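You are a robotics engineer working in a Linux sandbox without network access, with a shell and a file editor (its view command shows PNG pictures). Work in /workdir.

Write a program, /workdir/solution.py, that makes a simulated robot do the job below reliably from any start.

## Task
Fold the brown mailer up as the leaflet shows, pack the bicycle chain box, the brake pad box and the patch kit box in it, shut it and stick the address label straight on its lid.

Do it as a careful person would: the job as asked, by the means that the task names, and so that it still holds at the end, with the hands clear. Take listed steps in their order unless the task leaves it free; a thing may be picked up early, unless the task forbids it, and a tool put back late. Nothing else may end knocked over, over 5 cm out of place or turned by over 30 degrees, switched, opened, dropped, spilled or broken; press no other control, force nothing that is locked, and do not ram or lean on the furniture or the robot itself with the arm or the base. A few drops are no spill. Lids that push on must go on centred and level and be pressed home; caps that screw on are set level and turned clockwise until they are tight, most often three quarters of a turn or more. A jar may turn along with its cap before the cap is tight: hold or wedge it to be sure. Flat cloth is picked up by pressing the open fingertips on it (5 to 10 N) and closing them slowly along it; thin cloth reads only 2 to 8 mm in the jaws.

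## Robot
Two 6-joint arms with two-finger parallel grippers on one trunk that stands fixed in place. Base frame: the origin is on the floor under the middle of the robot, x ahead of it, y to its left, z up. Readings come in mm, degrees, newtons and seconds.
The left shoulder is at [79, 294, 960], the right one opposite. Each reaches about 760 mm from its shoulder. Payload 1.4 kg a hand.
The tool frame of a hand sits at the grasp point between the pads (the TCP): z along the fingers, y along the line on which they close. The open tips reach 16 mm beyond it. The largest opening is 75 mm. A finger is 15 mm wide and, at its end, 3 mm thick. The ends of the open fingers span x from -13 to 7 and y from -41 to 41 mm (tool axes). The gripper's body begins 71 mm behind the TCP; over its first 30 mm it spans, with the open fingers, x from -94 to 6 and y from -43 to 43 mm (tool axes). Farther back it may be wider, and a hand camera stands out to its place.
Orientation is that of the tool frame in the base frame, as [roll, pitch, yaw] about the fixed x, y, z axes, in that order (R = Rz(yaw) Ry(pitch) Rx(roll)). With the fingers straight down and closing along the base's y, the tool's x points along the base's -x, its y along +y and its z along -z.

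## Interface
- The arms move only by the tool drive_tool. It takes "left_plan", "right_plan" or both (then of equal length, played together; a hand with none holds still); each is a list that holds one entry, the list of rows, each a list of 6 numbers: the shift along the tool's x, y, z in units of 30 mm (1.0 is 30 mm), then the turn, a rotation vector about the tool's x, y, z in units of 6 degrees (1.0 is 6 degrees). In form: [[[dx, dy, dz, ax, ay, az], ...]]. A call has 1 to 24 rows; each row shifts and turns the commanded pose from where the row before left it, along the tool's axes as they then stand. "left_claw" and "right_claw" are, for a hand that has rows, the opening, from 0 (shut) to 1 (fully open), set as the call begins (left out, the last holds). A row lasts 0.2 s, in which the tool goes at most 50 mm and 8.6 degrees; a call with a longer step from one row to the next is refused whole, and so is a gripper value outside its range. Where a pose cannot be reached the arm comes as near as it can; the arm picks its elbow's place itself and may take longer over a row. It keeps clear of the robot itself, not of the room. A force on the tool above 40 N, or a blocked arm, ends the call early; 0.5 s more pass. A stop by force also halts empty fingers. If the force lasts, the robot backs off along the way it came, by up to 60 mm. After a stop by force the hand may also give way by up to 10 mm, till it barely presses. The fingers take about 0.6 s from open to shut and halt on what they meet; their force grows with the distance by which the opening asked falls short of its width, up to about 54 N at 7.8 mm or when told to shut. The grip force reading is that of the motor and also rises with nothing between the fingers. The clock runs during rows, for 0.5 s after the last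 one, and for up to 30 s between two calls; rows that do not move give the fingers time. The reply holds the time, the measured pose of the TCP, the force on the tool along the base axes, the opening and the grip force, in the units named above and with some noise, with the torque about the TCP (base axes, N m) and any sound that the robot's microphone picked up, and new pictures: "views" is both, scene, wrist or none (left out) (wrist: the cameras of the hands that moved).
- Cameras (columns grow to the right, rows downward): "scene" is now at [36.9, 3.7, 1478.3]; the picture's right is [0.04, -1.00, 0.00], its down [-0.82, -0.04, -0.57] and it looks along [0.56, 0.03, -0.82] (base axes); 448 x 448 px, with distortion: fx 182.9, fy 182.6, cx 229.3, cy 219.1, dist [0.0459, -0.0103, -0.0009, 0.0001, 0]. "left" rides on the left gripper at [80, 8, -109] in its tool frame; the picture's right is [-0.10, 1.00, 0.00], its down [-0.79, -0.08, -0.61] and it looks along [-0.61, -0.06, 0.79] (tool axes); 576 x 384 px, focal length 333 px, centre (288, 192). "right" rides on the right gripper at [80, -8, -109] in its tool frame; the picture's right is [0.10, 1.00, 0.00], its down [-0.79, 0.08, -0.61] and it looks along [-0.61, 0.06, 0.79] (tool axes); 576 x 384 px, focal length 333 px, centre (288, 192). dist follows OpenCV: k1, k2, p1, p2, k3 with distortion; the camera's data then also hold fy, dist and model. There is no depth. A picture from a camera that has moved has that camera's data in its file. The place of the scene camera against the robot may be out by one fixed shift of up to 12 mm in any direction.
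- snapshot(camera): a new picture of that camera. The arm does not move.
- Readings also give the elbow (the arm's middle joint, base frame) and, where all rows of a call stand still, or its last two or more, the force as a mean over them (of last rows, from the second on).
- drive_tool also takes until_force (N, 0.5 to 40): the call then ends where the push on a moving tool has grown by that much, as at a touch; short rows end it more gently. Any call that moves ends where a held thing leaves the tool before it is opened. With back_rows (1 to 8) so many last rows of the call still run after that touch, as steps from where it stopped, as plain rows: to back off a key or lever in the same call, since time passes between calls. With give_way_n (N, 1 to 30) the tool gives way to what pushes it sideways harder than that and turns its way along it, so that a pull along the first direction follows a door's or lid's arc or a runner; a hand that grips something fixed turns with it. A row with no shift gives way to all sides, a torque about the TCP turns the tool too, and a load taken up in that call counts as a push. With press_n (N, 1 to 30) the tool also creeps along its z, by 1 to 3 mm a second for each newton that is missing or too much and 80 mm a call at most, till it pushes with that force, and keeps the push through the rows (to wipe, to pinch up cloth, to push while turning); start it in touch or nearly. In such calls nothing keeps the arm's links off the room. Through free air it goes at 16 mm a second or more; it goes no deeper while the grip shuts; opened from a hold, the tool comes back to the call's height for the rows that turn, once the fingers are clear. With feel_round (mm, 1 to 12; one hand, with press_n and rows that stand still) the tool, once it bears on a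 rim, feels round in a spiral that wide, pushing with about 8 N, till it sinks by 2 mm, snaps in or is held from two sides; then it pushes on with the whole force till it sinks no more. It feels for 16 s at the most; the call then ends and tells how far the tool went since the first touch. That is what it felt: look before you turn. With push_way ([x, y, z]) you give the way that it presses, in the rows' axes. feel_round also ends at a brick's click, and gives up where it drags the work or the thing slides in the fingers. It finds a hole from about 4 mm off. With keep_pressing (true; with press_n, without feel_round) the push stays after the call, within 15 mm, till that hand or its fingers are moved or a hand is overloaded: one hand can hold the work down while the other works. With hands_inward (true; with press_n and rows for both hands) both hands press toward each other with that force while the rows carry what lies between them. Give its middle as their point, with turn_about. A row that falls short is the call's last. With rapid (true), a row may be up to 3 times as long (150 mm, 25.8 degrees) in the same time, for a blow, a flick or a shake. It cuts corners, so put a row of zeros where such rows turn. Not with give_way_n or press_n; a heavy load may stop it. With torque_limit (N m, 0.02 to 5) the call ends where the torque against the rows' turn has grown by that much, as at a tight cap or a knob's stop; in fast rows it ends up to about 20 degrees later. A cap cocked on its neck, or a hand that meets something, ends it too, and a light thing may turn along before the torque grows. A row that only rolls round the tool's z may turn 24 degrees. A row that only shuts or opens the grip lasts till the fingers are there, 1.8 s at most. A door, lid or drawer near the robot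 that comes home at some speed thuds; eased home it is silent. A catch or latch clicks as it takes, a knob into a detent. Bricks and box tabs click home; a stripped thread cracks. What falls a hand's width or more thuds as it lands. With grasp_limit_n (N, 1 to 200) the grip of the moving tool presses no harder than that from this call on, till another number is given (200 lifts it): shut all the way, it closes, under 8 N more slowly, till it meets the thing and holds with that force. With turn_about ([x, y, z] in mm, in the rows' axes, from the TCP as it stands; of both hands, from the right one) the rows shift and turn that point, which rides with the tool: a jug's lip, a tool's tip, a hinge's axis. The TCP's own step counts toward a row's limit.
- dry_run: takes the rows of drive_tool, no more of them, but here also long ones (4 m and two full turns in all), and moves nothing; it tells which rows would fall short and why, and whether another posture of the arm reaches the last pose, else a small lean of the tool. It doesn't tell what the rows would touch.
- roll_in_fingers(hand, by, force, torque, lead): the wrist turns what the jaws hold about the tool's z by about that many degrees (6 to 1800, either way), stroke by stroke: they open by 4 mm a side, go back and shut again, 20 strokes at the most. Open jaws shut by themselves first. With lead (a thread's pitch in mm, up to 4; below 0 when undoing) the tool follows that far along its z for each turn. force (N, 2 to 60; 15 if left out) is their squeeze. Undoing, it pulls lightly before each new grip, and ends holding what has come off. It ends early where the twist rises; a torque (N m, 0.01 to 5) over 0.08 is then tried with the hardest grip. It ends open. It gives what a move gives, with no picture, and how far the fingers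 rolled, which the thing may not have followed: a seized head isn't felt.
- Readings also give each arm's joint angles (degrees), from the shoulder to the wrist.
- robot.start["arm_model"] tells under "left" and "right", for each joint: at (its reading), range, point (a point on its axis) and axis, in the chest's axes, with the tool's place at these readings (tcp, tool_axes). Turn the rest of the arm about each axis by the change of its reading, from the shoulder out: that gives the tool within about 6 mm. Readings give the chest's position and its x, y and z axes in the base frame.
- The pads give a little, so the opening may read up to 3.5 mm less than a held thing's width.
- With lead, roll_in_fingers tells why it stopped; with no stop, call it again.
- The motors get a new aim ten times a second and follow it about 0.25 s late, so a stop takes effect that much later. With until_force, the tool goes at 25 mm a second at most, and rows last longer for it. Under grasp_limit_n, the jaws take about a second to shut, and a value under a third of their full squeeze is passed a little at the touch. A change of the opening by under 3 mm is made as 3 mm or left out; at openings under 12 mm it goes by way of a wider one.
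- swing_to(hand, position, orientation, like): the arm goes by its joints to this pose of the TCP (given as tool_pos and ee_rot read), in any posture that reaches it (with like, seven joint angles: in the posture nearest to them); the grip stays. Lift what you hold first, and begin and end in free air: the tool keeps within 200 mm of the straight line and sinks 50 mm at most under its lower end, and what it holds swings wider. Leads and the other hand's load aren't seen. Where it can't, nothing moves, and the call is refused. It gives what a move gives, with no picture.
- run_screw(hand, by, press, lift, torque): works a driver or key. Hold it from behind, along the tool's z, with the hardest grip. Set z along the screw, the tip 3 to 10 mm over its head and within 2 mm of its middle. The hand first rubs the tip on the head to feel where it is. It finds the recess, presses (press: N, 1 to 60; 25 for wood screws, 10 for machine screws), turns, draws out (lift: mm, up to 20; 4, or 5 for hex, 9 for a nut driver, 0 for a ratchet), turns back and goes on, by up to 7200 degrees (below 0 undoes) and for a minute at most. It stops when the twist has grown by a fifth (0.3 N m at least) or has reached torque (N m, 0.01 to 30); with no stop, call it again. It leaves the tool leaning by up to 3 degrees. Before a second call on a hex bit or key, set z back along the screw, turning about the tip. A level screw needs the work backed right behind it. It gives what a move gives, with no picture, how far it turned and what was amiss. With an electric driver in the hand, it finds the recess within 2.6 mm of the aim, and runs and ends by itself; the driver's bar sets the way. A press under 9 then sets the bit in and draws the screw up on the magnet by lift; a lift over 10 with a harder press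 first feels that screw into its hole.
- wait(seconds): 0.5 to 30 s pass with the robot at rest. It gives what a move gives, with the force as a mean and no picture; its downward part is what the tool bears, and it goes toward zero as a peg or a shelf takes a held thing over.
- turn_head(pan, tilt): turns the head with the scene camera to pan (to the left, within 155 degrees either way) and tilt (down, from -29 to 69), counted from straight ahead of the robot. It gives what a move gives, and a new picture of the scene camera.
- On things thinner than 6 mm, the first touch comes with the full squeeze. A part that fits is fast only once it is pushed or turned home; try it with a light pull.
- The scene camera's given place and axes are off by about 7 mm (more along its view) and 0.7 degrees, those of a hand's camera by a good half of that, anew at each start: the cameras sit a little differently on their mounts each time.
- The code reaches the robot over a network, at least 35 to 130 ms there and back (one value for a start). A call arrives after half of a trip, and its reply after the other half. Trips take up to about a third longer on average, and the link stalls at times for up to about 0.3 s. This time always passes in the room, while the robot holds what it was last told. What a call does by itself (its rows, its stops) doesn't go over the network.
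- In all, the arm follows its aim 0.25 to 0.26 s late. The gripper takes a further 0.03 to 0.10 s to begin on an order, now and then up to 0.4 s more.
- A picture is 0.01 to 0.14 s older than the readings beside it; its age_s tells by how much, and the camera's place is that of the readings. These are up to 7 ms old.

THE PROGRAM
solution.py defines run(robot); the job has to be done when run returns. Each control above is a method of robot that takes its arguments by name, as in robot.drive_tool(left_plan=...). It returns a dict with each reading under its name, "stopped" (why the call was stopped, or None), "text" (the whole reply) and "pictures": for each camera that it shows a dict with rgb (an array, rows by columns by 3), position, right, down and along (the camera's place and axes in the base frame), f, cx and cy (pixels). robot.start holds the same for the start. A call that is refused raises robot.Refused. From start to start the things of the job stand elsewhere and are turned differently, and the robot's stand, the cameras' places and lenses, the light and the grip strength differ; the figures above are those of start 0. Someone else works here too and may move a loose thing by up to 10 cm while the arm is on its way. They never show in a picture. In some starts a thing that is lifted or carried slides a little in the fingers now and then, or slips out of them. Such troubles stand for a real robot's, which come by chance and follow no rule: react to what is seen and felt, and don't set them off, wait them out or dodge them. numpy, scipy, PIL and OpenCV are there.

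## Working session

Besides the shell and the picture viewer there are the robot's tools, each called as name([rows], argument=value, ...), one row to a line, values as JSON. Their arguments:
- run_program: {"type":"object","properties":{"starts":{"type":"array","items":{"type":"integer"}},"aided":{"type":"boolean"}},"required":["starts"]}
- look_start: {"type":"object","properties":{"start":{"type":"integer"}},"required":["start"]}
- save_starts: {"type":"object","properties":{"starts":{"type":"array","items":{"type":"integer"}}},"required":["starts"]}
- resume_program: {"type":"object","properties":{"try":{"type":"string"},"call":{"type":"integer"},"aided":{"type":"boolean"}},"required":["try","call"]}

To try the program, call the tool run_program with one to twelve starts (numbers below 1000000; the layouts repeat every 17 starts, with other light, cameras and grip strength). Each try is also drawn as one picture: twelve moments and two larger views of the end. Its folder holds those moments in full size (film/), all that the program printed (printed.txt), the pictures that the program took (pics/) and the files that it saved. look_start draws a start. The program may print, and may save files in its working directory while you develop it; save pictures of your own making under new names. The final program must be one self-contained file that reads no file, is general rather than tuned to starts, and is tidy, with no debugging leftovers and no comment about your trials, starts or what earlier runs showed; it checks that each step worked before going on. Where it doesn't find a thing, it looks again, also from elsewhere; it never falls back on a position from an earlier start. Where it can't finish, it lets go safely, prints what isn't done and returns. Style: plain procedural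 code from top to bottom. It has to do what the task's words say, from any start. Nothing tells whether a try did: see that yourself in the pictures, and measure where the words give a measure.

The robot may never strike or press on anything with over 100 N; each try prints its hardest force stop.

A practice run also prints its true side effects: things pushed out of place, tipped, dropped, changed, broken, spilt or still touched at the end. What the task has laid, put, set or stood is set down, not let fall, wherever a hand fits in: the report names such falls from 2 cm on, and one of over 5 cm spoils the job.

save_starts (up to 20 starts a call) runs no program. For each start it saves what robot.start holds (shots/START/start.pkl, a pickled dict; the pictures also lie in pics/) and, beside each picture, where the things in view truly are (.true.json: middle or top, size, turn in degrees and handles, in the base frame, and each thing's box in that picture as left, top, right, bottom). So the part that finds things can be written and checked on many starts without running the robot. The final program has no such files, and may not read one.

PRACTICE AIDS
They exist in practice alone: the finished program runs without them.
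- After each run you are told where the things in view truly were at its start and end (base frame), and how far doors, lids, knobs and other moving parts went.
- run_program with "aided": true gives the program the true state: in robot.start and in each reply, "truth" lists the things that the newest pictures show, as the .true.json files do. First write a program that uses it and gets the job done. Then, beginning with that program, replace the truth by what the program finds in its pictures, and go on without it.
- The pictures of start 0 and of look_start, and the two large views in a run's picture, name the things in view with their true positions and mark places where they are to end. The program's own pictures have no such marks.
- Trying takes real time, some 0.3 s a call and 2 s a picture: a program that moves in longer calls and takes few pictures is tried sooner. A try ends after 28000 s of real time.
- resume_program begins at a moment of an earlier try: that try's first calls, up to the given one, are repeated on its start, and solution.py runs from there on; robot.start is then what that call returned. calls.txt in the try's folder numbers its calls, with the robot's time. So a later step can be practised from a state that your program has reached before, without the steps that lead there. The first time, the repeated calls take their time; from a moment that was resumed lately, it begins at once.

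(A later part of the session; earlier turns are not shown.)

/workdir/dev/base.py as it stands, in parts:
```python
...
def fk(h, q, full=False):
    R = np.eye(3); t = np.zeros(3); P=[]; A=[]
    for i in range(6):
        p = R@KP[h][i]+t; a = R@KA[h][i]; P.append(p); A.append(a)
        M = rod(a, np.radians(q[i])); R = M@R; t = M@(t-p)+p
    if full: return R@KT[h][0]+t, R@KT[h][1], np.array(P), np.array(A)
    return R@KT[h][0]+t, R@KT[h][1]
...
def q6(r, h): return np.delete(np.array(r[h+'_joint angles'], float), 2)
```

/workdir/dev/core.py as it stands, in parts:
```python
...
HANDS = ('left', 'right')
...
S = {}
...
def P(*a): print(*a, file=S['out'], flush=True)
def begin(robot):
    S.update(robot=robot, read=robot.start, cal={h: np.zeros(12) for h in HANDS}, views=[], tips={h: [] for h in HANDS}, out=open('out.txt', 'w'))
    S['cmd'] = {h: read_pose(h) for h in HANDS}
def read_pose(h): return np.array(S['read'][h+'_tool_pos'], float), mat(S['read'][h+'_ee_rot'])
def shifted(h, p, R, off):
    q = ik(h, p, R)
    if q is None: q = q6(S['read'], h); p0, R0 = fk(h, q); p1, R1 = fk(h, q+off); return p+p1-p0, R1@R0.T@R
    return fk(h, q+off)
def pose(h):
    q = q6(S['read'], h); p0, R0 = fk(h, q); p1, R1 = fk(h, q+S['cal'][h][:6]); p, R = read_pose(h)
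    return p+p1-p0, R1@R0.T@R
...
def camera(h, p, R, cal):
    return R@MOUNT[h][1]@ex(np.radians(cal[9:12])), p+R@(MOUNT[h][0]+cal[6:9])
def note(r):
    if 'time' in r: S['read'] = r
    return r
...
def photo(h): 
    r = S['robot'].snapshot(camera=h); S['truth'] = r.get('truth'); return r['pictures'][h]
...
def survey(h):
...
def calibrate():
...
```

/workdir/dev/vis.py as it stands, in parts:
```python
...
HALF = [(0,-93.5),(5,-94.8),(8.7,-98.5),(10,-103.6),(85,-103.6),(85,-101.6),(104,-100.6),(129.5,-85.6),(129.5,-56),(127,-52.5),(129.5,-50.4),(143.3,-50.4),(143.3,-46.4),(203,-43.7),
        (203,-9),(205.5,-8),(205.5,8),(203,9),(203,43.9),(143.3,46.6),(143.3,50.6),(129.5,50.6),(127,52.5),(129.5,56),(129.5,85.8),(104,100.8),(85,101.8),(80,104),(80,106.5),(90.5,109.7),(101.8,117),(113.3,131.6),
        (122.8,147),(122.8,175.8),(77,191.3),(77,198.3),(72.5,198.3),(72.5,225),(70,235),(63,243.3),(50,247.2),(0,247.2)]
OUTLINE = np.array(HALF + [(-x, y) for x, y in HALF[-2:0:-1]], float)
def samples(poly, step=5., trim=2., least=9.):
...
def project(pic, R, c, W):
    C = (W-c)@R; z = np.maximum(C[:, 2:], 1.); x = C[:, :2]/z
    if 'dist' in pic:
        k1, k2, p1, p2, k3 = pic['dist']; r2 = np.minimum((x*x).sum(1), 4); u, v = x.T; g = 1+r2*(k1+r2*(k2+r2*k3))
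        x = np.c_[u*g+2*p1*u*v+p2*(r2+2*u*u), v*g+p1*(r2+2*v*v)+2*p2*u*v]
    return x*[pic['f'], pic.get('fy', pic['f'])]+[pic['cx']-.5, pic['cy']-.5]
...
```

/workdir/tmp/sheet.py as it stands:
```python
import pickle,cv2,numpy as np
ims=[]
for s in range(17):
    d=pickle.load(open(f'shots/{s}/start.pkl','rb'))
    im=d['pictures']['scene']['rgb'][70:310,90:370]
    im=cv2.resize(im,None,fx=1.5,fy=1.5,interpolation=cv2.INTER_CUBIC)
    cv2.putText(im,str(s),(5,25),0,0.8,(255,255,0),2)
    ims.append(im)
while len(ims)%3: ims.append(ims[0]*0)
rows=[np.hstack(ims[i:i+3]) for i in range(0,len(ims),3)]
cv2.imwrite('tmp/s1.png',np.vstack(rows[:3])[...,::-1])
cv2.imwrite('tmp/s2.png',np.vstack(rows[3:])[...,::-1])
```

```bash
cd /workdir && cat dev/base.py dev/vis.py dev/core.py dev/log.py
```

```text
import numpy as np, pickle, cv2
from scipy.spatial.transform import Rotation as Rot
from scipy.optimize import least_squares
np.set_printoptions(precision=1, suppress=True, linewidth=160)
def rx(a): return Rot.from_euler('x', a, degrees=True).as_matrix()
def ry(a): return Rot.from_euler('y', a, degrees=True).as_matrix()
def rz(a): return Rot.from_euler('z', a, degrees=True).as_matrix()
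def eul(R): return Rot.from_matrix(R).as_euler('xyz', degrees=True).tolist()
def mat(e): return Rot.from_euler('xyz', e, degrees=True).as_matrix()
DOWN = np.diag([-1., 1, -1])
KP = {'left': np.array([[60,300,919],[80,300,960],[80,300,1224],[20,300,1469],[20,300,1543],[20,300,1543.]]),
      'right': np.array([[60,-300,919],[80,-300,960],[80,-300,1224],[20,-300,1469],[20,-300,1543],[20,-300,1543.]])}
KA = {'left': np.array([[0,0,-1],[0,1,0],[0,1,0],[0,1,0],[-1,0,0],[0,1,0.]]),
      'right': np.array([[0,0,1],[0,1,0],[0,1,0],[0,1,0],[1,0,0],[0,1,0.]])}
KT = {'left': (np.array([64,133.7,1543.]), np.array([[1,0,0],[0,0,-1],[0,1,0.]])),
      'right': (np.array([64,-133.7,1543.]), np.array([[1,0,0],[0,0,1],[0,-1,0.]]))}
QLO = np.array([-148,-88,2,-88,2,-118.]); QHI = np.array([173,118,175,88,178,118.])
def rod(a, t):
    K = np.array([[0,-a[2],a[1]],[a[2],0,-a[0]],[-a[1],a[0],0]])
    return np.eye(3)+np.sin(t)*K+(1-np.cos(t))*K@K
def fk(h, q, full=False):
    R = np.eye(3); t = np.zeros(3); P=[]; A=[]
    for i in range(6):
        p = R@KP[h][i]+t; a = R@KA[h][i]; P.append(p); A.append(a)
        M = rod(a, np.radians(q[i])); R = M@R; t = M@(t-p)+p
    if full: return R@KT[h][0]+t, R@KT[h][1], np.array(P), np.array(A)
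    return R@KT[h][0]+t, R@KT[h][1]
def ik(h, p, R):
    """Closed form, elbow up.  Returns joint angles (deg) or None."""
    s = 1 if h == 'left' else -1
    w = np.asarray(p, float) - 166.3*R[:, 2] - 44*R[:, 0]
    d = w - np.array([60, 300*s, 960]); az = np.arctan2(d[1], d[0]); r = np.hypot(d[0], d[1]) - 20
    Z = rod([0, 0, 1.], -az); z = Z@R[:, 2]
    q6 = np.arccos(np.clip(-s*z[1], -1, 1)); ph = np.arctan2(z[0], z[2]) % (2*np.pi)
    if ph > 1.6*np.pi: ph -= 2*np.pi
    r -= 74*np.sin(ph); hz = d[2] - 74*np.cos(ph)
    l1 = 264; l2 = np.hypot(60, 245); D = np.hypot(r, hz); c = (D*D-l1*l1-l2*l2)/(2*l1*l2)
    if abs(c) > 1: return None
    e = np.arccos(c); q2 = np.arctan2(r, hz) - np.arctan2(l2*np.sin(e), l1+l2*np.cos(e)); q4 = e + np.arctan2(60, 245)
    q = np.degrees([-s*az, q2, q4, ph-q2-q4, q6, 0])
    R0 = fk(h, q)[1]; M = R0.T@R
    q[5] = np.degrees(np.arctan2(M[1, 0], M[0, 0]))*(-s)
    return q
def margin(h, p, R):
    q = ik(h, p, R)
    return -99 if q is None else float(np.min(np.minimum(q-QLO, QHI-q)))
def q6(r, h): return np.delete(np.array(r[h+'_joint angles'], float), 2)
from scipy.ndimage import map_coordinates
HALF = [(0,-93.5),(5,-94.8),(8.7,-98.5),(10,-103.6),(85,-103.6),(85,-101.6),(104,-100.6),(129.5,-85.6),(129.5,-56),(127,-52.5),(129.5,-50.4),(143.3,-50.4),(143.3,-46.4),(203,-43.7),
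        (203,-9),(205.5,-8),(205.5,8),(203,9),(203,43.9),(143.3,46.6),(143.3,50.6),(129.5,50.6),(127,52.5),(129.5,56),(129.5,85.8),(104,100.8),(85,101.8),(80,104),(80,106.5),(90.5,109.7),(101.8,117),(113.3,131.6),
        (122.8,147),(122.8,175.8),(77,191.3),(77,198.3),(72.5,198.3),(72.5,225),(70,235),(63,243.3),(50,247.2),(0,247.2)]
OUTLINE = np.array(HALF + [(-x, y) for x, y in HALF[-2:0:-1]], float)
def samples(poly, step=5., trim=2., least=9.):
    P, N = [], []
    for a, b in zip(poly, np.roll(poly, -1, 0)):
        l = np.linalg.norm(b-a)
        if l < least: continue
        t = (b-a)/l
        for s in np.linspace(trim, l-trim, max(2, int(l/step))):
            P.append(a+s*t); N.append([t[1], -t[0]])
    return np.array(P), np.array(N)
def cam_of(pic): return np.array([pic['right'], pic['down'], pic['along']]).T, np.array(pic['position'], float)
def project(pic, R, c, W):
    C = (W-c)@R; z = np.maximum(C[:, 2:], 1.); x = C[:, :2]/z
    if 'dist' in pic:
        k1, k2, p1, p2, k3 = pic['dist']; r2 = np.minimum((x*x).sum(1), 4); u, v = x.T; g = 1+r2*(k1+r2*(k2+r2*k3))
        x = np.c_[u*g+2*p1*u*v+p2*(r2+2*u*u), v*g+p1*(r2+2*v*v)+2*p2*u*v]
    return x*[pic['f'], pic.get('fy', pic['f'])]+[pic['cx']-.5, pic['cy']-.5]
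def at(img, uv): return map_coordinates(img, [uv[..., 1], uv[..., 0]], order=1, mode='nearest')
def brownness(pic):
    a = cv2.GaussianBlur(pic['rgb'].astype(np.float32), (0, 0), 0.6)
    return (a[..., 0]-a[..., 2])/(a.sum(2)+30)
def free_mask(pic):
    dark = (cv2.GaussianBlur(pic['rgb'].max(2), (0, 0), 1) < 75).astype(np.uint8)
    dark = cv2.morphologyEx(dark, cv2.MORPH_OPEN, np.ones((5, 5)))
    return cv2.erode(1-dark, np.ones((9, 9)), borderValue=0).astype(np.float32)
def fit_flat(pic, R, c, Rm, tm):
    """camera pose from the flat outline"""
    B = brownness(pic); ok = free_mask(pic)
    lift = lambda Q: np.c_[Q, np.zeros(len(Q))]@Rm.T+tm
    P, N = samples(OUTLINE); W = lift(P); W2 = lift(P+N)
    lo, hi = np.percentile(B[ok > 0], [20, 85]); M = np.clip((B-(lo+hi)/2)/(hi-lo)*4, -1, 1)*ok
    Wi, Wo = lift(P-4*N), lift(P+4*N)
    Ms = cv2.GaussianBlur(M, (0, 0), 2); best = None
    for roll in (-6, -3, 0, 3, 6):
        R1 = R@rz(roll); ui, uo = project(pic, R1, c, Wi), project(pic, R1, c, Wo)
        g = np.arange(-48, 49, 3.); D = np.stack(np.meshgrid(g, g), -1).reshape(-1, 1, 2)
        f = lambda u: map_coordinates(Ms, [u[..., 1], u[..., 0]], order=0, cval=0)
        sc = (f(ui+D)-f(uo+D)).sum(1); k = sc.argmax()
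        if best is None or sc[k] > best[0]: best = sc[k], R1@Rot.from_rotvec([D[k, 0, 1]/pic['f'], -D[k, 0, 0]/pic['f'], 0]).as_matrix()
    R = best[1]
    for rng in (16, 10, 6, 4, 3):
        u = project(pic, R, c, W); t = project(pic, R, c, lift(P+N[:, ::-1]*[-1, 1]))-u; n = np.c_[t[:, 1], -t[:, 0]]; n /= np.linalg.norm(n, axis=1)[:, None]+1e-9
        n *= np.sign((n*(project(pic, R, c, W2)-u)).sum(1))[:, None]
        s = np.arange(-rng-2, rng+2.1, 0.5); uv = u[:, None]+n[:, None]*s[None, :, None]
        v = at(B, uv); good = at(ok, uv) > .99
        d = (v[:, :-6]-v[:, 6:])*(good[:, :-6] & good[:, 6:]); ss = s[3:-3]; k = np.clip(d.argmax(1), 2, len(ss)-3); i = np.arange(len(k))
        w = np.stack([np.maximum(d[i, k+j]-.6*d[i, k], 0) for j in range(-2, 3)], 1); off = ss[k]+(w@np.arange(-1, 1.1, .5))/(w.sum(1)+1e-9)
        m = (d[i, k] > .35*(hi-lo)) & good[i, k] & good[i, k+6]
        if m.sum() < 20: return None
        tgt = u+n*off[:, None]
        res = lambda x: ((project(pic, R@Rot.from_rotvec(x[:3]).as_matrix(), c+x[3:], W[m])-tgt[m])*n[m]).sum(1)
        sol = least_squares(lambda x: np.r_[res(x), x[:3]*5, x[3:]/60], np.zeros(6), loss='cauchy', f_scale=rng/5, x_scale=[.003]*3+[1]*3)
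        R = R@Rot.from_rotvec(sol.x[:3]).as_matrix(); c = c+sol.x[3:]; e = res(sol.x)
    J = sol.jac; cov = np.linalg.inv(J.T@J)*1.0
    return R, c, e, P[m], N[m], tgt[m], n[m], cov
MOUNT = {'left': (np.array([80, 8, -110.]), Rot.from_matrix([[-0.0978, -0.7869, -0.6092], [0.9952, -0.0771, -0.0601], [0.0004, -0.6122, 0.7907]]).as_matrix()),
         'right': (np.array([80, -8, -110.]), Rot.from_matrix([[0.0971, -0.7869, -0.6094], [0.9953, 0.0771, 0.0591], [0.0005, -0.6123, 0.7907]]).as_matrix())}
def tip_points(width): return np.array([[7.3, s*(width/2+2.2), 10.] for s in (-1, 1)])
def find_tips(pic, h, width):
    g = pic['rgb'].astype(np.float32).mean(2); out = []
    guess = project(pic, MOUNT[h][1], MOUNT[h][0], tip_points(width))
    for s, (u0, v0) in zip((-1, 1), guess):
        u0, v0 = int(u0), int(v0); w = cv2.resize(g[v0-30:v0+50, u0-45:u0+45], None, fx=4, fy=4, interpolation=cv2.INTER_LINEAR)
        bg, fg = np.median(w[:60]), np.percentile(w[240:], 10)
        if bg < fg+60: return None
        dark = cv2.morphologyEx((w < (bg+fg)/2).astype(np.uint8), cv2.MORPH_OPEN, np.ones((9, 9)))
        n, lab = cv2.connectedComponents(dark); k = np.bincount(lab[-1][lab[-1] > 0], minlength=2).argmax()
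        m = lab == k; top = np.nonzero(m.sum(1) >= 10)[0]
        if k == 0 or top[0] < 20 or top[0] > 230: return None
        row = np.nonzero(m[top[0]+12])[0]
        if not 20 < len(row) < 55: return None
        u = row[0]-.5 if s < 0 else row[-1]+.5
        out.append([u0-45+(u+.5)/4-.5, v0-30+(top[0]+12)/4-.5])
    return np.array(out)
TABLE = 750.; CARD = 1.5
HANDS = ('left', 'right')
SIDE = {'left': 1, 'right': -1}
S = {}
def unit(v): v = np.asarray(v, float); return v/np.linalg.norm(v)
def rv(R): return Rot.from_matrix(R).as_rotvec()
def ex(w): return Rot.from_rotvec(w).as_matrix()
def P(*a): print(*a, file=S['out'], flush=True)
def begin(robot):
    S.update(robot=robot, read=robot.start, cal={h: np.zeros(12) for h in HANDS}, views=[], tips={h: [] for h in HANDS}, out=open('out.txt', 'w'))
    S['cmd'] = {h: read_pose(h) for h in HANDS}
def read_pose(h): return np.array(S['read'][h+'_tool_pos'], float), mat(S['read'][h+'_ee_rot'])
def shifted(h, p, R, off):
    q = ik(h, p, R)
    if q is None: q = q6(S['read'], h); p0, R0 = fk(h, q); p1, R1 = fk(h, q+off); return p+p1-p0, R1@R0.T@R
    return fk(h, q+off)
def pose(h):
    q = q6(S['read'], h); p0, R0 = fk(h, q); p1, R1 = fk(h, q+S['cal'][h][:6]); p, R = read_pose(h)
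    return p+p1-p0, R1@R0.T@R
def to_cmd(h, p, R): return shifted(h, p, R, -S['cal'][h][:6])
def aim(h): return shifted(h, *S['cmd'][h], S['cal'][h][:6])
def camera(h, p, R, cal):
    return R@MOUNT[h][1]@ex(np.radians(cal[9:12])), p+R@(MOUNT[h][0]+cal[6:9])
def note(r):
    if 'time' in r: S['read'] = r
    return r
def swing(h, p, R):
    pc, Rc = to_cmd(h, np.array(p, float), R)
    r = note(S['robot'].swing_to(hand=h, position=pc.tolist(), orientation=eul(Rc)))
    S['cmd'][h] = read_pose(h) if r['stopped'] else (pc, Rc)
    if r['stopped']: P('STOP', r['stopped'])
    return r
def between(a, b, t): return a[0]+(b[0]-a[0])*t, a[1]@ex(rv(a[1].T@b[1])*t)
def drive(cmds, claw=None, **kw):
    """cmds: hand -> list of commanded poses, one a row"""
    n = max(len(c) for c in cmds.values()); last = {k: kw.pop(k) for k in ('views',) if k in kw}
    for i in range(0, n, 24):
        args = dict(kw)
        for h, c in cmds.items():
            c = (c+[c[-1]]*n)[i:min(n, i+24)]; rows = []; p, R = S['cmd'][h]
            for p1, R1 in c:
                rows.append(np.r_[R.T@(p1-p)/30, np.degrees(rv(R.T@R1))/6].tolist()); p, R = p1, R1
            args[h+'_plan'] = [rows]; S['cmd'][h] = (p, R)
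            if claw and h in claw and i == 0: args[h+'_claw'] = float(np.clip(claw[h]/75, 0, 1))
        if i+24 >= n: args.update(last)
        r = note(S['robot'].drive_tool(**args))
        if r['stopped'] or 'short' in r['text']:
            P('STOP', r['stopped'], [l for l in r['text'].split('\n') if 'short' in l])
            for h in cmds: S['cmd'][h] = read_pose(h)
            break
    return r
def go(paths, step=25., turn=7., claw=None, rest=0, **kw):
    """paths: hand -> list of true poses; hands pass their waypoints together"""
    n = max(len(w) for w in paths.values()); out = {h: [] for h in paths}; cur = {h: aim(h) for h in paths}
    for i in range(n):
        nxt = {h: (np.array(w[min(i, len(w)-1)][0], float), w[min(i, len(w)-1)][1]) for h, w in paths.items()}
        k = int(np.ceil(max(max(np.linalg.norm(nxt[h][0]-cur[h][0])/step, np.degrees(np.linalg.norm(rv(cur[h][1].T@nxt[h][1])))/turn, 1e-6) for h in paths)))
        for h in paths: out[h] += [to_cmd(h, *between(cur[h], nxt[h], (j+1)/k)) for j in range(k)]
        cur = nxt
    for h in paths: out[h] += [out[h][-1]]*rest
    return drive(out, claw, **kw)
def grip(claw, rows=2, **kw): return drive({h: [S['cmd'][h]]*rows for h in claw}, claw, **kw)
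def settle(goals, tol=0.8, tries=3):
    for _ in range(tries):
        todo = {}
        for h, (p, R) in goals.items():
            pm, Rm = pose(h); pa, Ra = aim(h)
            if np.linalg.norm(p-pm) > tol: todo[h] = [(pa+(p-pm), R@Rm.T@Ra)]
        if not todo: break
        go(todo)
def photo(h): 
    r = S['robot'].snapshot(camera=h); S['truth'] = r.get('truth'); return r['pictures'][h]
def box_frame(b=None):
    b = S['box'] if b is None else b
    return rz(b[2]), np.array([b[0], b[1], TABLE+CARD])
def W(x, y, z=0.):
    Rm, tm = box_frame(); return Rm@np.array([x, y, z-CARD], float)+tm
def survey(h):
    pic = photo(h); t = find_tips(pic, h, S['read'][h+'_width'])
    if t is not None: S['tips'][h].append((S['read'][h+'_width'], t, pic))
    R, c = camera(h, *pose(h), S['cal'][h]); Rm, tm = box_frame(); f = fit_flat(pic, R, c, Rm, tm)
    if f is None or len(f[2]) < 60: P('no fit'); return False
    q = q6(S['read'], h); p0, R0 = fk(h, q); p, Rr = read_pose(h)
    T = np.eye(6); T[3:, 3:] = Rm.T
    cov = T@f[7]@T.T+np.diag([np.radians(.15)**2]*3+[.6**2]*3)
    S['views'].append(dict(h=h, q=q, dp=p-p0, dR=R0.T@Rr, R=Rm.T@f[0], c=Rm.T@(f[1]-tm), white=np.linalg.inv(np.linalg.cholesky(cov)), lay=S['lay']))
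    P('view', h, len(f[2]), np.round(np.median(abs(f[2])), 2), t is not None)
    return True
def calibrate():
    lays = sorted({v['lay'] for v in S['views']}); S['lays'][S['lay']] = S['box']
    sig = np.array([.7, .7, .7, 2, 2, 2, 3, 3, 3, .35, .35, .35])
    def res(x):
        cal = {'left': x[:12], 'right': x[12:24]}; out = [x[:24]/np.tile(sig, 2)]
        for v in S['views']:
            h = v['h']; i = 24+3*lays.index(v['lay']); Rm, tm = box_frame(x[i:i+3])
            p, R = fk(h, v['q']+cal[h][:6]); Rc, c = camera(h, p+v['dp'], R@v['dR'], cal[h])
            out.append(v['white']@np.r_[rv(v['R'].T@Rm.T@Rc), Rm.T@(c-tm)-v['c']])
        for h in HANDS:
            Rc, c = camera(h, np.zeros(3), np.eye(3), cal[h])
            for w, t, pic in S['tips'][h]: out.append((project(pic, Rc, c, tip_points(w))-t).ravel()/.6)
        return np.concatenate(out)
    s = least_squares(res, np.concatenate([S['cal']['left'], S['cal']['right']]+[S['lays'][k] for k in lays]), loss='soft_l1', f_scale=2)
    S['cal'] = {'left': s.x[:12], 'right': s.x[12:24]}
    for i, k in enumerate(lays): S['lays'][k] = s.x[24+3*i:27+3*i]
    S['box'] = S['lays'][S['lay']]
    P('cal', s.x[:12], s.x[12:24], S['box'], 'rms', np.round(np.sqrt(np.mean(s.fun**2)), 2))
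def hand_R(z, y):
    z = unit(z); y = unit(np.array(y, float)-z*(np.array(y, float)@z)); return np.array([np.cross(y, z), y, z]).T
def view_pose(h, target, yaw, pitch, roll, dist):
    s = SIDE[h]; R = rz(-s*yaw)@ry(-pitch)@rx(s*roll)@DOWN
    return np.array(target)-R@unit([-0.42, 0, 0.9])*dist-R@MOUNT[h][0], R
PARK = {'left': (np.array([230., 300, 960]), rz(-30)@DOWN), 'right': (np.array([230., -300, 960]), rz(30)@DOWN)}
def survey_all():
    for h in HANDS:
        for k, (yaw, pitch, roll, dist) in enumerate([(0, 5, 0, 350), (75, 5, 0, 330), (10, 15, -30, 330), (45, 25, 15, 320)]):
            for extra in (0, 5, 10, 15, 20, 25):
                p, R = view_pose(h, W(0, 15), yaw, pitch+extra, roll, dist)
                if margin(h, p, R) > 5: break
            p[2] = max(p[2], 860)
            swing(h, p, R); grip({h: 75 if k in (0, 3) else 0}, 3); survey(h)
        calibrate(); swing(h, *PARK[h])
def truth(names=None, cam='scene'):
    r = S['robot'].snapshot(camera=cam); T = r.get('truth') or []
    return ' '.join('%s=%s' % (''.join(w[0] for w in t['name'].split()[2:]), round(t['now'])) if 'now' in t else 'BOX%s %s t%s' % (t['centre'], t['yaw'], t['tilt']) for t in T if t['name'].startswith('brown mailer') and 'centre' in t)
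def restore(robot, path):
    begin(robot); S.update(pickle.load(open(path, 'rb'))); S['read'] = robot.start
def keep(name):
    pickle.dump({k: v for k, v in S.items() if k not in ('robot', 'out')}, open(name+'.pkl', 'wb')); P('KEEP', name, S.get('base', 0)+len(S['robot'].log)-1)
def M(p): Rm, tm = box_frame(); return Rm.T@(np.array(p)-tm)+[0, 0, CARD]
def BR(): return rz(S['box'][2])
def TIP(w=0, s=0): return np.array([2., s*(w/2+1.1), 11.5])
def place(pt, R, tip=TIP()): return W(*pt)-R@tip, R
def where(h, tip=TIP()): p, R = pose(h); return M(p+R@tip)
def HR(h, yaw=0, pitch=0, roll=0):
    """yaw 0: body toward the lid, jaws across; yaw>0 body turns to the far side; pitch>0 fingers lean to the body's side; roll>0 fingers lean to the far side"""
    s = SIDE[h]; return BR()@rz(90-s*yaw)@ry(-pitch)@rx(-s*roll)@DOWN
def put(h, pt, R, tip=TIP()): return place((-SIDE[h]*pt[0], pt[1], pt[2]), R, tip)
def got(h, tip=TIP()): return where(h, tip)*[-SIDE[h], 1, 1]
def other(h): return 'right' if h == 'left' else 'left'
def capsules(h, p, R):
    q = ik(h, p, R)
    if q is None: return None
    _, _, J, _ = fk(h, q, True); T = lambda *v: p+R@np.array(v, float)
    return [(J[1], J[2], 45), (J[2], J[3], 42), (J[3], J[4], 42), (J[4], T(-44, 0, -110), 36), (T(-78, 26, -86), T(-8, 26, -86), 20), (T(-78, -26, -86), T(-8, -26, -86), 20),
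            (T(0, 0, 5), T(-25, 0, -60), 10), (T(-20, 0, -112), T(80, 0, -112), 16)]
def beads(caps):
    t = np.linspace(0, 1, 9)[:, None]
    return np.vstack([a+(b-a)*t for a, b, r in caps]), np.repeat([r for a, b, r in caps], 9)
def gap(A, B):
    a, ra = beads(capsules('left', *A)); b, rb = beads(capsules('right', *B))
    return (np.linalg.norm(a[:, None]-b, axis=2)-ra[:, None]-rb).min()
class Log:
    """Development only: records every call and its reply."""
    def __init__(s, robot):
        s.r = robot; s.log = [('start', {}, robot.start)]; s.start = robot.start; s.Refused = robot.Refused
    def __getattr__(s, n):
        f = getattr(s.r, n)
        def g(**k):
            r = f(**k); s.log.append((n, k, r)); return r
        return g
    def save(s):
        pickle.dump(s.log, open('log.pkl', 'wb'))
def run(robot):
    L = Log(robot)
    try: main(L)
    except Exception:
        import traceback; print(traceback.format_exc()[-900:])
    finally: L.save()
```

```bash
cd /workdir && cat dev/e3.py dev/e4.py dev/sheet.py; cat tmp/t3.py; ls start0/pics shots/0 shots/0/pics 2>/dev/null; cat start0/pics/000_scene.true.json 2>/dev/null | head -50
```

```text
def main(robot):
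    begin(robot)
    m=[t for t in robot.start['truth'] if t['name']=='brown mailer'][0]
    S['box']=np.array([m['centre'][0],m['centre'][1],m['yaw']]); S['lay']=0; S['lays']={}
    for h in HANDS: swing(h,*PARK[h])
    survey_all()
    P('CALLS',len(robot.log)-1); pickle.dump({k:v for k,v in S.items() if k not in('robot','out')},open('state.pkl','wb'))
    h='left'; spot=W(-185,-110)
    spot=np.array([380,190,750.]); spot=W(-170,110)
    swing(h,spot+[0,0,100],DOWN)
    for w,R,name in [(0,DOWN,'down'),(0,ry(-15)@DOWN,'p15'),(0,ry(15)@DOWN,'p-15'),(0,ry(-40)@DOWN,'p40'),(0,rx(-20)@DOWN,'r20'),(0,rx(-45)@DOWN,'r45'),(0,rx(-65)@DOWN,'r65'),(75,rx(-20)@DOWN,'o20'),(75,rx(-45)@DOWN,'o45'),(75,rx(-60)@DOWN,'o60'),(75,rx(-70)@DOWN,'o70')]:
        tips=np.array([[x,s*(w/2+2),16] for x in (-5,7) for s in(-1,1)]); low=tips[(tips@R.T)[:,2].argmin()]
        p=spot-R@low
        if margin(h,p,R)<2: P(name,'unreachable'); continue
        go({h:[(p+[0,0,30],R)]},claw={h:w}); 
        for d in ((8,3,0,-3,-6,-10,-15,-20,-30) if name in('down','r45') else (8,-8)):
            go({h:[(p+[0,0,d],R)]},step=8,rest=2); pm,Rm=pose(h)
            P(name,d,'tip',pm+Rm@low-spot,'rot',np.degrees(rv(Rm@R.T)),S['read'][h+'_mean force'],'dq',q6(S['read'],h)-ik(h,*S['cmd'][h]))
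        go({h:[(p+[0,0,30],R)]})
def main(robot):
    begin(robot)
    m=[t for t in robot.start['truth'] if t['name']=='brown mailer'][0]
    S['box']=np.array([m['centre'][0],m['centre'][1],m['yaw']]); S['lay']=0; S['lays']={}
    for h in HANDS: swing(h,*PARK[h])
    survey_all(); keep('cal')
    Rr=HR('right',20,25,25)
    swing('right',*put('right',(45,15,60),Rr)); go({'right':[put('right',(45,15,5),Rr),put('right',(45,15,-25),Rr)]},claw={'right':0},step=10)
    P('right',where('right'),S['read']['right_wrist_force'])
    h='left'; t=TIP()
    def st(n): P(n,got(h,t),S['read']['left_wrist_force'],truth(cam='left'))
    R=HR(h,0,40,10); X=45
    P('gap',gap(put(h,(X,-120,50),R),aim('right')),gap(put(h,(X,-30,50),R),aim('right')))
    swing(h,*put(h,(X,-120,50),R,t))
    go({h:[put(h,(X,-114,30),R,t),put(h,(X,-114,-5),R,t)]},claw={h:0},step=12)
    go({h:[put(h,(X,-85,-5),R,t)]},step=6); st('in')
    def arc(a,r): return put(h,(X,-49.2-r*np.cos(np.radians(a)),r*np.sin(np.radians(a))),R,t)
    go({h:[arc(a,38) for a in (10,20,30,40)]},step=4); st('40')
    go({h:[arc(a,38) for a in (50,60)]},step=4); st('60')
    go({h:[arc(25,50)]},step=6); st('back')
    go({h:[arc(a,42) for a in (50,70,90)]},step=6); st('90')
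    go({h:[arc(a,45) for a in (40,)]},step=6); st('back')
    robot.wait(seconds=10); st('wait')
    go({h:[arc(a,45) for a in (70,90,115)]},step=6); st('115')
    go({h:[arc(a,45) for a in (90,50)]},step=6); st('back')
    robot.wait(seconds=10); st('wait')
    go({h:[put(h,(X,-100,90),R,t)]},step=12)
    R=HR(h,0,20,25)
    go({h:[put(h,(216,22,90),R,t)]})
    go({h:[put(h,(216,22,30),R,t),put(h,(216,22,-5),R,t),put(h,(185,22,-5),R,t)]},step=8)
    def arc(a,r): return put(h,(88.4+r*np.cos(np.radians(a)),22,r*np.sin(np.radians(a))),R,t)
    go({h:[arc(a,98) for a in (5,10,15,20)]},step=4); st('s20')
    go({h:[arc(a,95) for a in (30,40)]},step=6); st('s40')
    go({h:[arc(40,60),arc(45,42)]},step=6); st('s45')
    go({h:[arc(30,42)]},step=6); st('back')
import sys,cv2,numpy as np,glob,os
def sheet(fs,out,cols=3,scale=0.75,flip=True):
    ims=[]
    for f in fs:
        im=cv2.imread(f)
        if 'scene' in f: im=cv2.resize(im[100:300,80:380],(576,384),interpolation=cv2.INTER_CUBIC)
        elif flip: im=im[::-1,::-1]
        im=cv2.resize(im,None,fx=scale,fy=scale,interpolation=cv2.INTER_AREA if scale<1 else cv2.INTER_CUBIC).copy()
        cv2.putText(im,os.path.basename(f)[:-4],(5,20),0,0.6,(0,255,255),2); ims.append(im)
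    while len(ims)%cols: ims.append(ims[0]*0)
    cv2.imwrite(out,np.vstack([np.hstack(ims[i:i+cols]) for i in range(0,len(ims),cols)]))
if __name__=='__main__':
    d=sys.argv[1]; fs=sorted(glob.glob(d+'/pics/*.png'))[3:]
    if len(sys.argv)>2: fs=eval('fs['+sys.argv[2]+']')
    sheet(fs,'/workdir/tmp/a.png',int(sys.argv[3]) if len(sys.argv)>3 else 3,float(sys.argv[4]) if len(sys.argv)>4 else 0.75); print(len(fs))
import sys; exec(open('/workdir/dev/base.py').read()); exec(open('/workdir/dev/vis.py').read())
np.set_printoptions(precision=2)
ex=lambda w: Rot.from_rotvec(w).as_matrix(); rv=lambda R: Rot.from_matrix(R).as_rotvec()
D=pickle.load(open('tmp/cal.pkl','rb'))
def grav(h,q):
    p,R,P,A=fk(h,q,True)
    ms=[(1,(P[1]+P[2])/2,1.2),(2,(P[2]+P[3])/2,1.0),(3,(P[3]+P[4])/2,.45),(4,P[4],.4),(5,p-R[:,2]*95-R[:,0]*44,.75)]
    return np.array([sum(A[i]@np.cross(c-P[i],[0,0,-9.81e-3*m]) for j,c,m in ms if j>=i) for i in range(6)])
blocks=dict(off=[2]*6,mount=[4]*3+[.5]*3,blank=[.3,.3,.3],comp=[.5]*6,play=[.3]*6,dirn=[.2]*6,gain=[2]*6,base=[5]*3,f=[2],k=[5],edge=[1,1,1],sc=[1,1])
def run(O,h,tips,use,show=False):
    sl={};n=0
    for b in use: sl[b]=slice(n,n+len(blocks[b])); n+=len(blocks[b])
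    sig=np.concatenate([blocks[b] for b in use])
    for o in O:
        o['g']=grav(h,o['q']); p0,R0=fk(h,o['q']); o['dp']=o['p']-p0; o['dR']=R0.T@o['Rt']
        R,c,e,P,N,tg,nn,_=o['fit']; o['face']=((((c-o['tm'])@o['Rm'])[:2]-P)*N).sum(1)>0
        lift=lambda Q: np.c_[Q,np.zeros(len(Q))]@o['Rm'].T+o['tm']; pic=dict(f=332.9,cx=288,cy=192); o['ok']=abs(e)<1.5
        f=lambda x:((project(pic,R@ex(x[:3]),c+x[3:],lift(P)))*nn).sum(1)[o['ok']]
        J=np.array([(f(d)-f(-d))/2/d.sum() for d in np.diag([1e-4]*3+[.01]*3)]).T*np.r_[[np.radians(.06)]*3,[.3]*3]
        o['w']=np.linalg.inv(np.linalg.cholesky(J@J.T+np.eye(len(J))*.5**2))
    def res(x,raw=False):
        g=lambda b: x[sl[b]] if b in sl else np.zeros(len(blocks[b]))
        r=[]; pic=dict(f=332.9*(1+g('f')[0]/100),cx=288,cy=192,dist=[g('k')[0]/100,0,0,0,0])
        mc=MOUNT[h][0]+g('mount')[:3]; mR=MOUNT[h][1]@ex(np.radians(g('mount')[3:]))
        for o in O:
            q=o['q']+g('off')+g('comp')*o['g']+g('play')*np.tanh(o['g']/.05)+g('dirn')*np.sign(o['q']-o['qprev'])+g('gain')*np.radians(o['q']-np.array([25,35,80,55,90,0]))
            p,R=fk(h,q); p=p+o['dp']+g('base'); R=R@o['dR']
            _,_,_,P,N,tg,nn,_=o['fit']; Q=np.c_[P*(1+g('sc')/100)+N*g('edge')[0],-g('edge')[1]*o['face']]@(rz(g('blank')[2])@o['Rm']).T+o['tm']+np.r_[g('blank')[:2],0]
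            e=(((project(pic,R@mR,p+R@mc,Q)-tg)*nn).sum(1)+g('edge')[2])[o['ok']]; r.append(e if raw else o['w']@e)
        if raw: return np.concatenate(r)
        for w,t in tips: r.append((project(pic,mR,mc,tip_points(w))-t).ravel()/.3)
        return np.concatenate(r)
    s=least_squares(lambda x:np.r_[res(x),x/sig],np.zeros(n),loss='soft_l1',f_scale=2,max_nfev=12); e=res(s.x,True)
    print(' ',use[3:],'cost %.0f'%s.cost,'px rms %.2f'%e.std(), ' '.join(f'{b}{s.x[sl[b]]}' for b in (use if show else use[3:])))
for s in (1,15,16):
  L=pickle.load(open(f'runs/005_start{s}/log.pkl','rb'))
  for h in ('left','right'):
    O=[o for o in D if o['s']==s and o['h']==h and len(o['fit'][2])>80 and np.linalg.norm(o['fit'][1]-o['c0'])<25]
    T=[find_tips(r['pictures'][h],h,0) for n,k,r in L[1:] if h in r['pictures']]; T=[t for t in T if t is not None]; tips=[(0,np.median(T,0))] if T else []
    if not T: cv2.imwrite('tmp/b.png',[r['pictures'][h]['rgb'] for n,k,r in L[1:] if h in r['pictures']][3][...,::-1])
    print(s,h,len(T)); b=['off','mount','blank']
    run(O,h,tips,b); run(O,h,tips,b+['edge','sc']);  run(O,h,tips,b+['edge','sc','f','k'])
    run(O,h,tips,b+['edge','sc','f','k','comp','play','base'],True)
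shots/0:
pics
start.pkl

shots/0/pics:
000_left.json
000_left.png
000_left.true.json
000_right.json
000_right.png
000_right.true.json
000_scene.json
000_scene.png
000_scene.true.json

start0/pics:
000_left.json
000_left.png
000_right.json
000_right.png
000_scene.json
000_scene.png
```

View /workdir/start0/pics/000_scene.png

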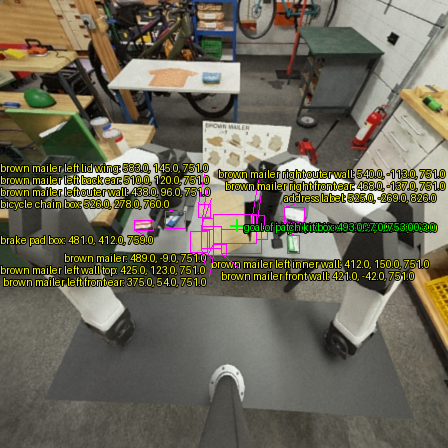

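```bash
cd /workdir && python3 -c "
import json
for t in json.load(open('shots/2/pics/000_scene.true.json')): print(t)
" 2>&1 | head -40; ls runs/009_start2 runs/009_start2/pics runs/009_start2/film; cat runs/009_start2/out.txt
```

```text
time_s
things
runs/009_start2:
cal.pkl
calls.txt
film
film.png
log.pkl
out.txt
pics
printed.txt
solution.py

runs/009_start2/film:
00_0s.png
01_5s.png
02_17s.png
03_23s.png
04_29s.png
05_35s.png
06_48s.png
07_60s.png
08_66s.png
09_77s.png
10_90s.png
11_94s.png

runs/009_start2/pics:
000_left.json
000_left.png
000_right.json
000_right.png
000_scene.json
000_scene.png
006_left.json
006_left.png
009_left.json
009_left.png
013_left.json
013_left.png
016_left.json
016_left.png
021_right.json
021_right.png
025_right.json
025_right.png
028_right.json
028_right.png
032_right.json
032_right.png
040_left.json
040_left.png
043_left.json
043_left.png
045_left.json
045_left.png
047_left.json
047_left.png
050_left.json
050_left.png
052_left.json
052_left.png
055_left.json
055_left.png
057_left.json
057_left.png
060_left.json
060_left.png
063_left.json
063_left.png
069_left.json
069_left.png
072_left.json
072_left.png
074_left.json
074_left.png
076_left.json
076_left.png
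view left 191 0.16 True
view left 167 0.05 True
view left 189 0.29 True
view left 162 0.19 True
cal [-0.   0.9 -0.1  2.6 -0.8 -0.4  3.3  2.8  1.1 -0.   0.2  0. ] [ 0. -0. -0.  0.  0.  0. -0. -0.  0.  0. -0. -0.] [453.  -21.7 -94.6] rms 0.71
view right 197 0.23 True
view right 153 0.1 True
view right 187 0.31 True
view right 166 0.29 True
cal [ 0.2  0.9 -0.1  2.6 -0.8 -0.3  3.3  2.8  1.1 -0.   0.2  0. ] [-0.1  1.1 -0.1  3.9  1.7 -0.7  1.9 -1.2 -0.4  0.6 -0.1  0.1] [452.  -23.  -94.8] rms 0.8
KEEP cal 28
right [35.2 25.5  3.5] [-4.4, -3.6, 9.9]
gap 134.37859571319817 91.26203740774311
in [  45.5 -110.3    4.8] [-17.4, 9.6, 25.6] BOX[473.0, -10.0, 751.0] -94.0 t0 fw=0 row=0 bw=0 rbe=0 lfe=0 rwt=0 rfe=0 riw=0 rlw=0 l=0
40 [ 44.4 -81.9  21.1] [-1.5, 0.2, -2.6] BOX[474.0, -10.0, 751.0] -94.0 t0 fw=0 row=0 lfe=0 bw=0 rbe=0 rwt=0 rfe=0 low=0 riw=0 rlw=0
60 [ 45.3 -70.4  30.1] [-0.2, -1.2, 0.6] BOX[474.0, -10.0, 751.0] -94.0 t0 fw=0 row=0 lfe=0 bw=0 rbe=0 rwt=0 rfe=0 low=0 riw=0 rlw=0
back [ 45.5 -94.3  19.2] [1.3, -0.5, -1.3] BOX[474.0, -9.0, 751.0] -94.0 t0 fw=0 row=0 lfe=0 bw=0 rbe=0 rwt=0 rfe=0 riw=0 low=0 rlw=0
90 [ 44.  -49.7  42.8] [-0.9, 0.5, -0.7] BOX[474.0, -9.0, 751.0] -94.0 t0 fw=0 row=0 bw=0 rbe=0 lfe=0 rwt=0 rfe=0 low=0 riw=0 lwt=0
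back [ 45.2 -83.6  26.5] [1.0, -0.6, -1.6] BOX[474.0, -9.0, 751.0] -94.0 t0 fw=0 row=0 lfe=0 bw=0 rbe=0 rwt=0 rfe=0 low=0 riw=0 rlw=0
wait [ 45.2 -83.6  26.5] [1.0, -0.6, -1.6] BOX[474.0, -9.0, 751.0] -94.0 t0 fw=0 row=0 lfe=0 bw=0 rbe=0 rwt=0 rfe=0 low=0 riw=0 rlw=0
115 [ 43.6 -30.5  42.5] [1.5, -0.6, -1.6] BOX[474.0, -9.0, 751.0] -94.0 t0 row=0 fw=0 bw=0 rbe=0 lfe=0 rwt=0 low=0 rfe=0 riw=0 lwt=0
back [ 45.6 -77.5  32. ] [0.4, -0.3, 0.0] BOX[474.0, -9.0, 751.0] -94.0 t0 fw=0 row=0 lfe=0 bw=0 rbe=0 rwt=0 rfe=0 low=0 riw=0 rlw=0
wait [ 45.6 -77.5  32. ] [0.4, -0.3, 0.0] BOX[474.0, -9.0, 751.0] -94.0 t0 fw=0 row=0 lfe=0 bw=0 rbe=0 rwt=0 rfe=0 low=0 riw=0 rlw=0
s20 [183.8  21.6  27.5] [3.3, -0.4, -1.6] BOX[474.0, -9.0, 751.0] -94.0 t0 liw=0 lwt=0 row=0 low=0 bw=0 rbe=0 rwt=0 lbe=0 rfe=0 fw=0 lfe=0
s40 [162.   21.8  55.4] [0.5, 0.2, -1.0] BOX[474.0, -9.0, 751.0] -94.0 t0 row=0 lwt=0 liw=0 bw=0 rbe=0 low=0 rwt=0 lbe=0 rfe=0 fw=0 lfe=0
s45 [118.5  21.8  30.6] [-2.7, 0.4, 0.0] BOX[474.0, -9.0, 751.0] -94.0 t0 low=0 lwt=0 row=0 lbe=0 liw=0 bw=0 rbe=0 rwt=0 lfe=0 rfe=0 fw=0
back [122.2  24.4  23.9] [-0.5, 0.1, 0.7] BOX[474.0, -9.0, 751.0] -94.0 t0 low=0 lwt=0 row=0 lbe=0 liw=0 bw=0 rbe=0 rwt=0 lfe=0 rfe=0 fw=0
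```

```bash
cd /workdir && python3 dev/sheet.py runs/009_start2 0:8 4 0.7
```

```text
8
```

View /workdir/tmp/a.png

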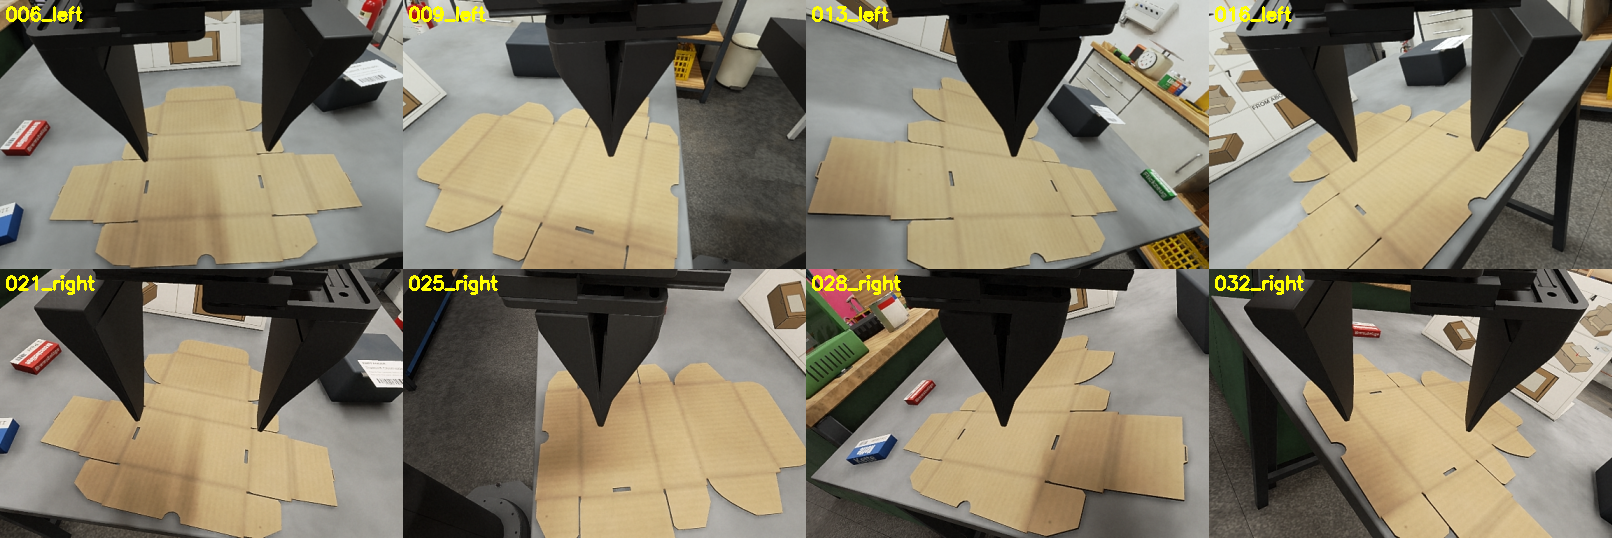

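```bash
cd /workdir && python3 - <<'E'
import re
v=open('dev/vis.py').read()
v=v.replace("OUTLINE = np.array(HALF + [(-x, y) for x, y in HALF[-2:0:-1]], float)","OUTLINE = np.array(HALF + [(-x, y) for x, y in HALF[-2:0:-1]], float)*1.004")
v=v.replace("P, N = samples(OUTLINE); W = lift(P); W2 = lift(P+N)","P, N = samples(OUTLINE); drop = 1.6*(((((c-tm)@Rm)[:2]-P)*N).sum(1) > 0)[:, None]*Rm[:, 2]\n    W = lift(P)-drop; W2 = lift(P+N)-drop")
v=v.replace("t = project(pic, R, c, lift(P+N[:, ::-1]*[-1, 1]))-u","t = project(pic, R, c, lift(P+N[:, ::-1]*[-1, 1])-drop)-u")
open('dev/vis.py','w').write(v)
c=open('dev/core.py').read()
c=c.replace("np.zeros(12) for h in HANDS","np.zeros(15) for h in HANDS")
c=c.replace("""def pose(h):
    q = q6(S['read'], h); p0, R0 = fk(h, q); p1, R1 = fk(h, q+S['cal'][h][:6]); p, R = read_pose(h)
    return p+p1-p0, R1@R0.T@R
def to_cmd(h, p, R): return shifted(h, p, R, -S['cal'][h][:6])
def aim(h): return shifted(h, *S['cmd'][h], S['cal'][h][:6])""","""def pose(h):
    q = q6(S['read'], h); p0, R0 = fk(h, q); p1, R1 = fk(h, q+S['cal'][h][:6]); p, R = read_pose(h)
    return p+p1-p0+S['cal'][h][12:], R1@R0.T@R
def to_cmd(h, p, R): return shifted(h, p-S['cal'][h][12:], R, -S['cal'][h][:6])
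def aim(h): p, R = shifted(h, *S['cmd'][h], S['cal'][h][:6]); return p+S['cal'][h][12:], R""")
c=c.replace("sig = np.array([.7, .7, .7, 2, 2, 2, 3, 3, 3, .35, .35, .35])","sig = np.array([.5, .5, .5, 2.5, 2.5, 2.5, 3, 3, 3, .35, .35, .35, 5, 5, 4])")
c=c.replace("cal = {'left': x[:12], 'right': x[12:24]}; out = [x[:24]/np.tile(sig, 2)]","cal = {'left': x[:15], 'right': x[15:30]}; out = [x[:30]/np.tile(sig, 2)]")
c=c.replace("i = 24+3*lays","i = 30+3*lays").replace("camera(h, p+v['dp'], R@v['dR'], cal[h])","camera(h, p+v['dp']+cal[h][12:], R@v['dR'], cal[h])")
c=c.replace("{'left': s.x[:12], 'right': s.x[12:24]}","{'left': s.x[:15], 'right': s.x[15:30]}").replace("s.x[24+3*i:27+3*i]","s.x[30+3*i:33+3*i]").replace("P('cal', s.x[:12], s.x[12:24],","P('cal', s.x[:15], s.x[15:30],")
c=c.replace("pic = photo(h); t = find_tips","pic = photo(h) if pic is None else pic; t = find_tips").replace("def survey(h):","def survey(h, pic=None):")
open('dev/core.py','w').write(c)
E
cat > tmp/replay.py <<'E'
import sys
for f in ('base','vis','core'): exec(open(f'/workdir/dev/{f}.py').read())
class F: pass
for run,upto in [('009_start2',28),('006_start1',28)]:
    L=pickle.load(open(f'/workdir/runs/{run}/log.pkl','rb')); r=F(); r.start=L[0][2]; begin(r); S['out']=sys.stdout
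    m=[t for t in r.start['truth'] if t['name']=='brown mailer'][0]; print(m)
    S['box']=np.array([m['centre'][0],m['centre'][1],m['yaw']]); S['lay']=0; S['lays']={}
    for n,k,rep in L[1:upto+1]:
        note(rep)
        if n=='snapshot': survey(k['camera'],rep['pictures'][k['camera']])
    calibrate()
    for h in HANDS: print([ (w,t.ravel().round(1)) for w,t,p in S['tips'][h]])
E
cd tmp && python3 replay.py
```

```text
{'name': 'brown mailer', 'centre': [465.0, -18.0, 751.0], 'size': [176.0, 98.0, 3.0], 'yaw': -94.0, 'tilt': 0, 'foot_top_z': [750.0, 753.0]}
view left 198 0.09 True
view left 166 0.05 True
view left 195 0.11 True
view left 163 0.06 True
view right 204 0.12 True
view right 153 0.07 True
view right 192 0.25 True
view right 168 0.09 True
cal [-0.   0.4 -0.   2.9 -0.9 -0.5  3.5  2.7  0.8 -0.   0.3  0.  -0.6 -0.4 -2.9] [-0.1  0.5 -0.   4.2  1.7 -0.8  2.1 -1.1 -0.6  0.6 -0.2  0.   0.6  0.4 -3.2] [452.4 -22.7 -94.7] rms 0.66
[(74.9, array([186.8, 170.2, 372.5, 155. ])), (0.0, array([273.8, 162.5, 283. , 162.5])), (0.0, array([273.8, 162.5, 283. , 162.5])), (74.9, array([186.8, 170.2, 372.5, 155. ]))]
[(74.9, array([198.8, 153.8, 384.2, 168.8])), (0.0, array([288.2, 161.2, 297.8, 161.2])), (0.0, array([288.2, 161.5, 297.8, 161.5])), (74.4, array([199.5, 153.8, 383.5, 168.8]))]
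{'name': 'brown mailer', 'centre': [370.0, -9.0, 751.0], 'size': [176.0, 98.0, 3.0], 'yaw': -98.0, 'tilt': 0, 'foot_top_z': [750.0, 753.0]}
view left 168 0.06 True
view left 157 0.04 True
view left 173 0.2 True
view left 166 0.06 True
view right 164 0.06 True
view right 122 0.08 True
view right 148 0.07 True
view right 141 0.07 True
cal [ 0.1  0.1  0.3  0.2  1.7 -0.5  0.6 -2.  -1.7 -0.3  0.4  0.3 -4.6 -2.4 -1.2] [-0.3 -0.   0.4  2.1  1.  -0.7 -5.   2.8  4.4 -0.1 -0.3 -0.2  4.6  2.4 -3.1] [365.4 -10.1 -98.2] rms 0.71
[(75.0, array([196.2, 159.8, 382.5, 143. ])), (0.0, array([283. , 151.2, 292.5, 151.2])), (0.0, array([283.2, 151.2, 292.2, 151.2])), (75.0, array([196. , 159.8, 382.2, 143.2]))]
[(75.0, array([185.2, 139.2, 383.2, 156.8])), (0.0, array([281. , 147.8, 291. , 148. ])), (0.0, array([280.8, 148. , 290.8, 148. ])), (74.8, array([185.2, 139.2, 383. , 156.8]))]
```

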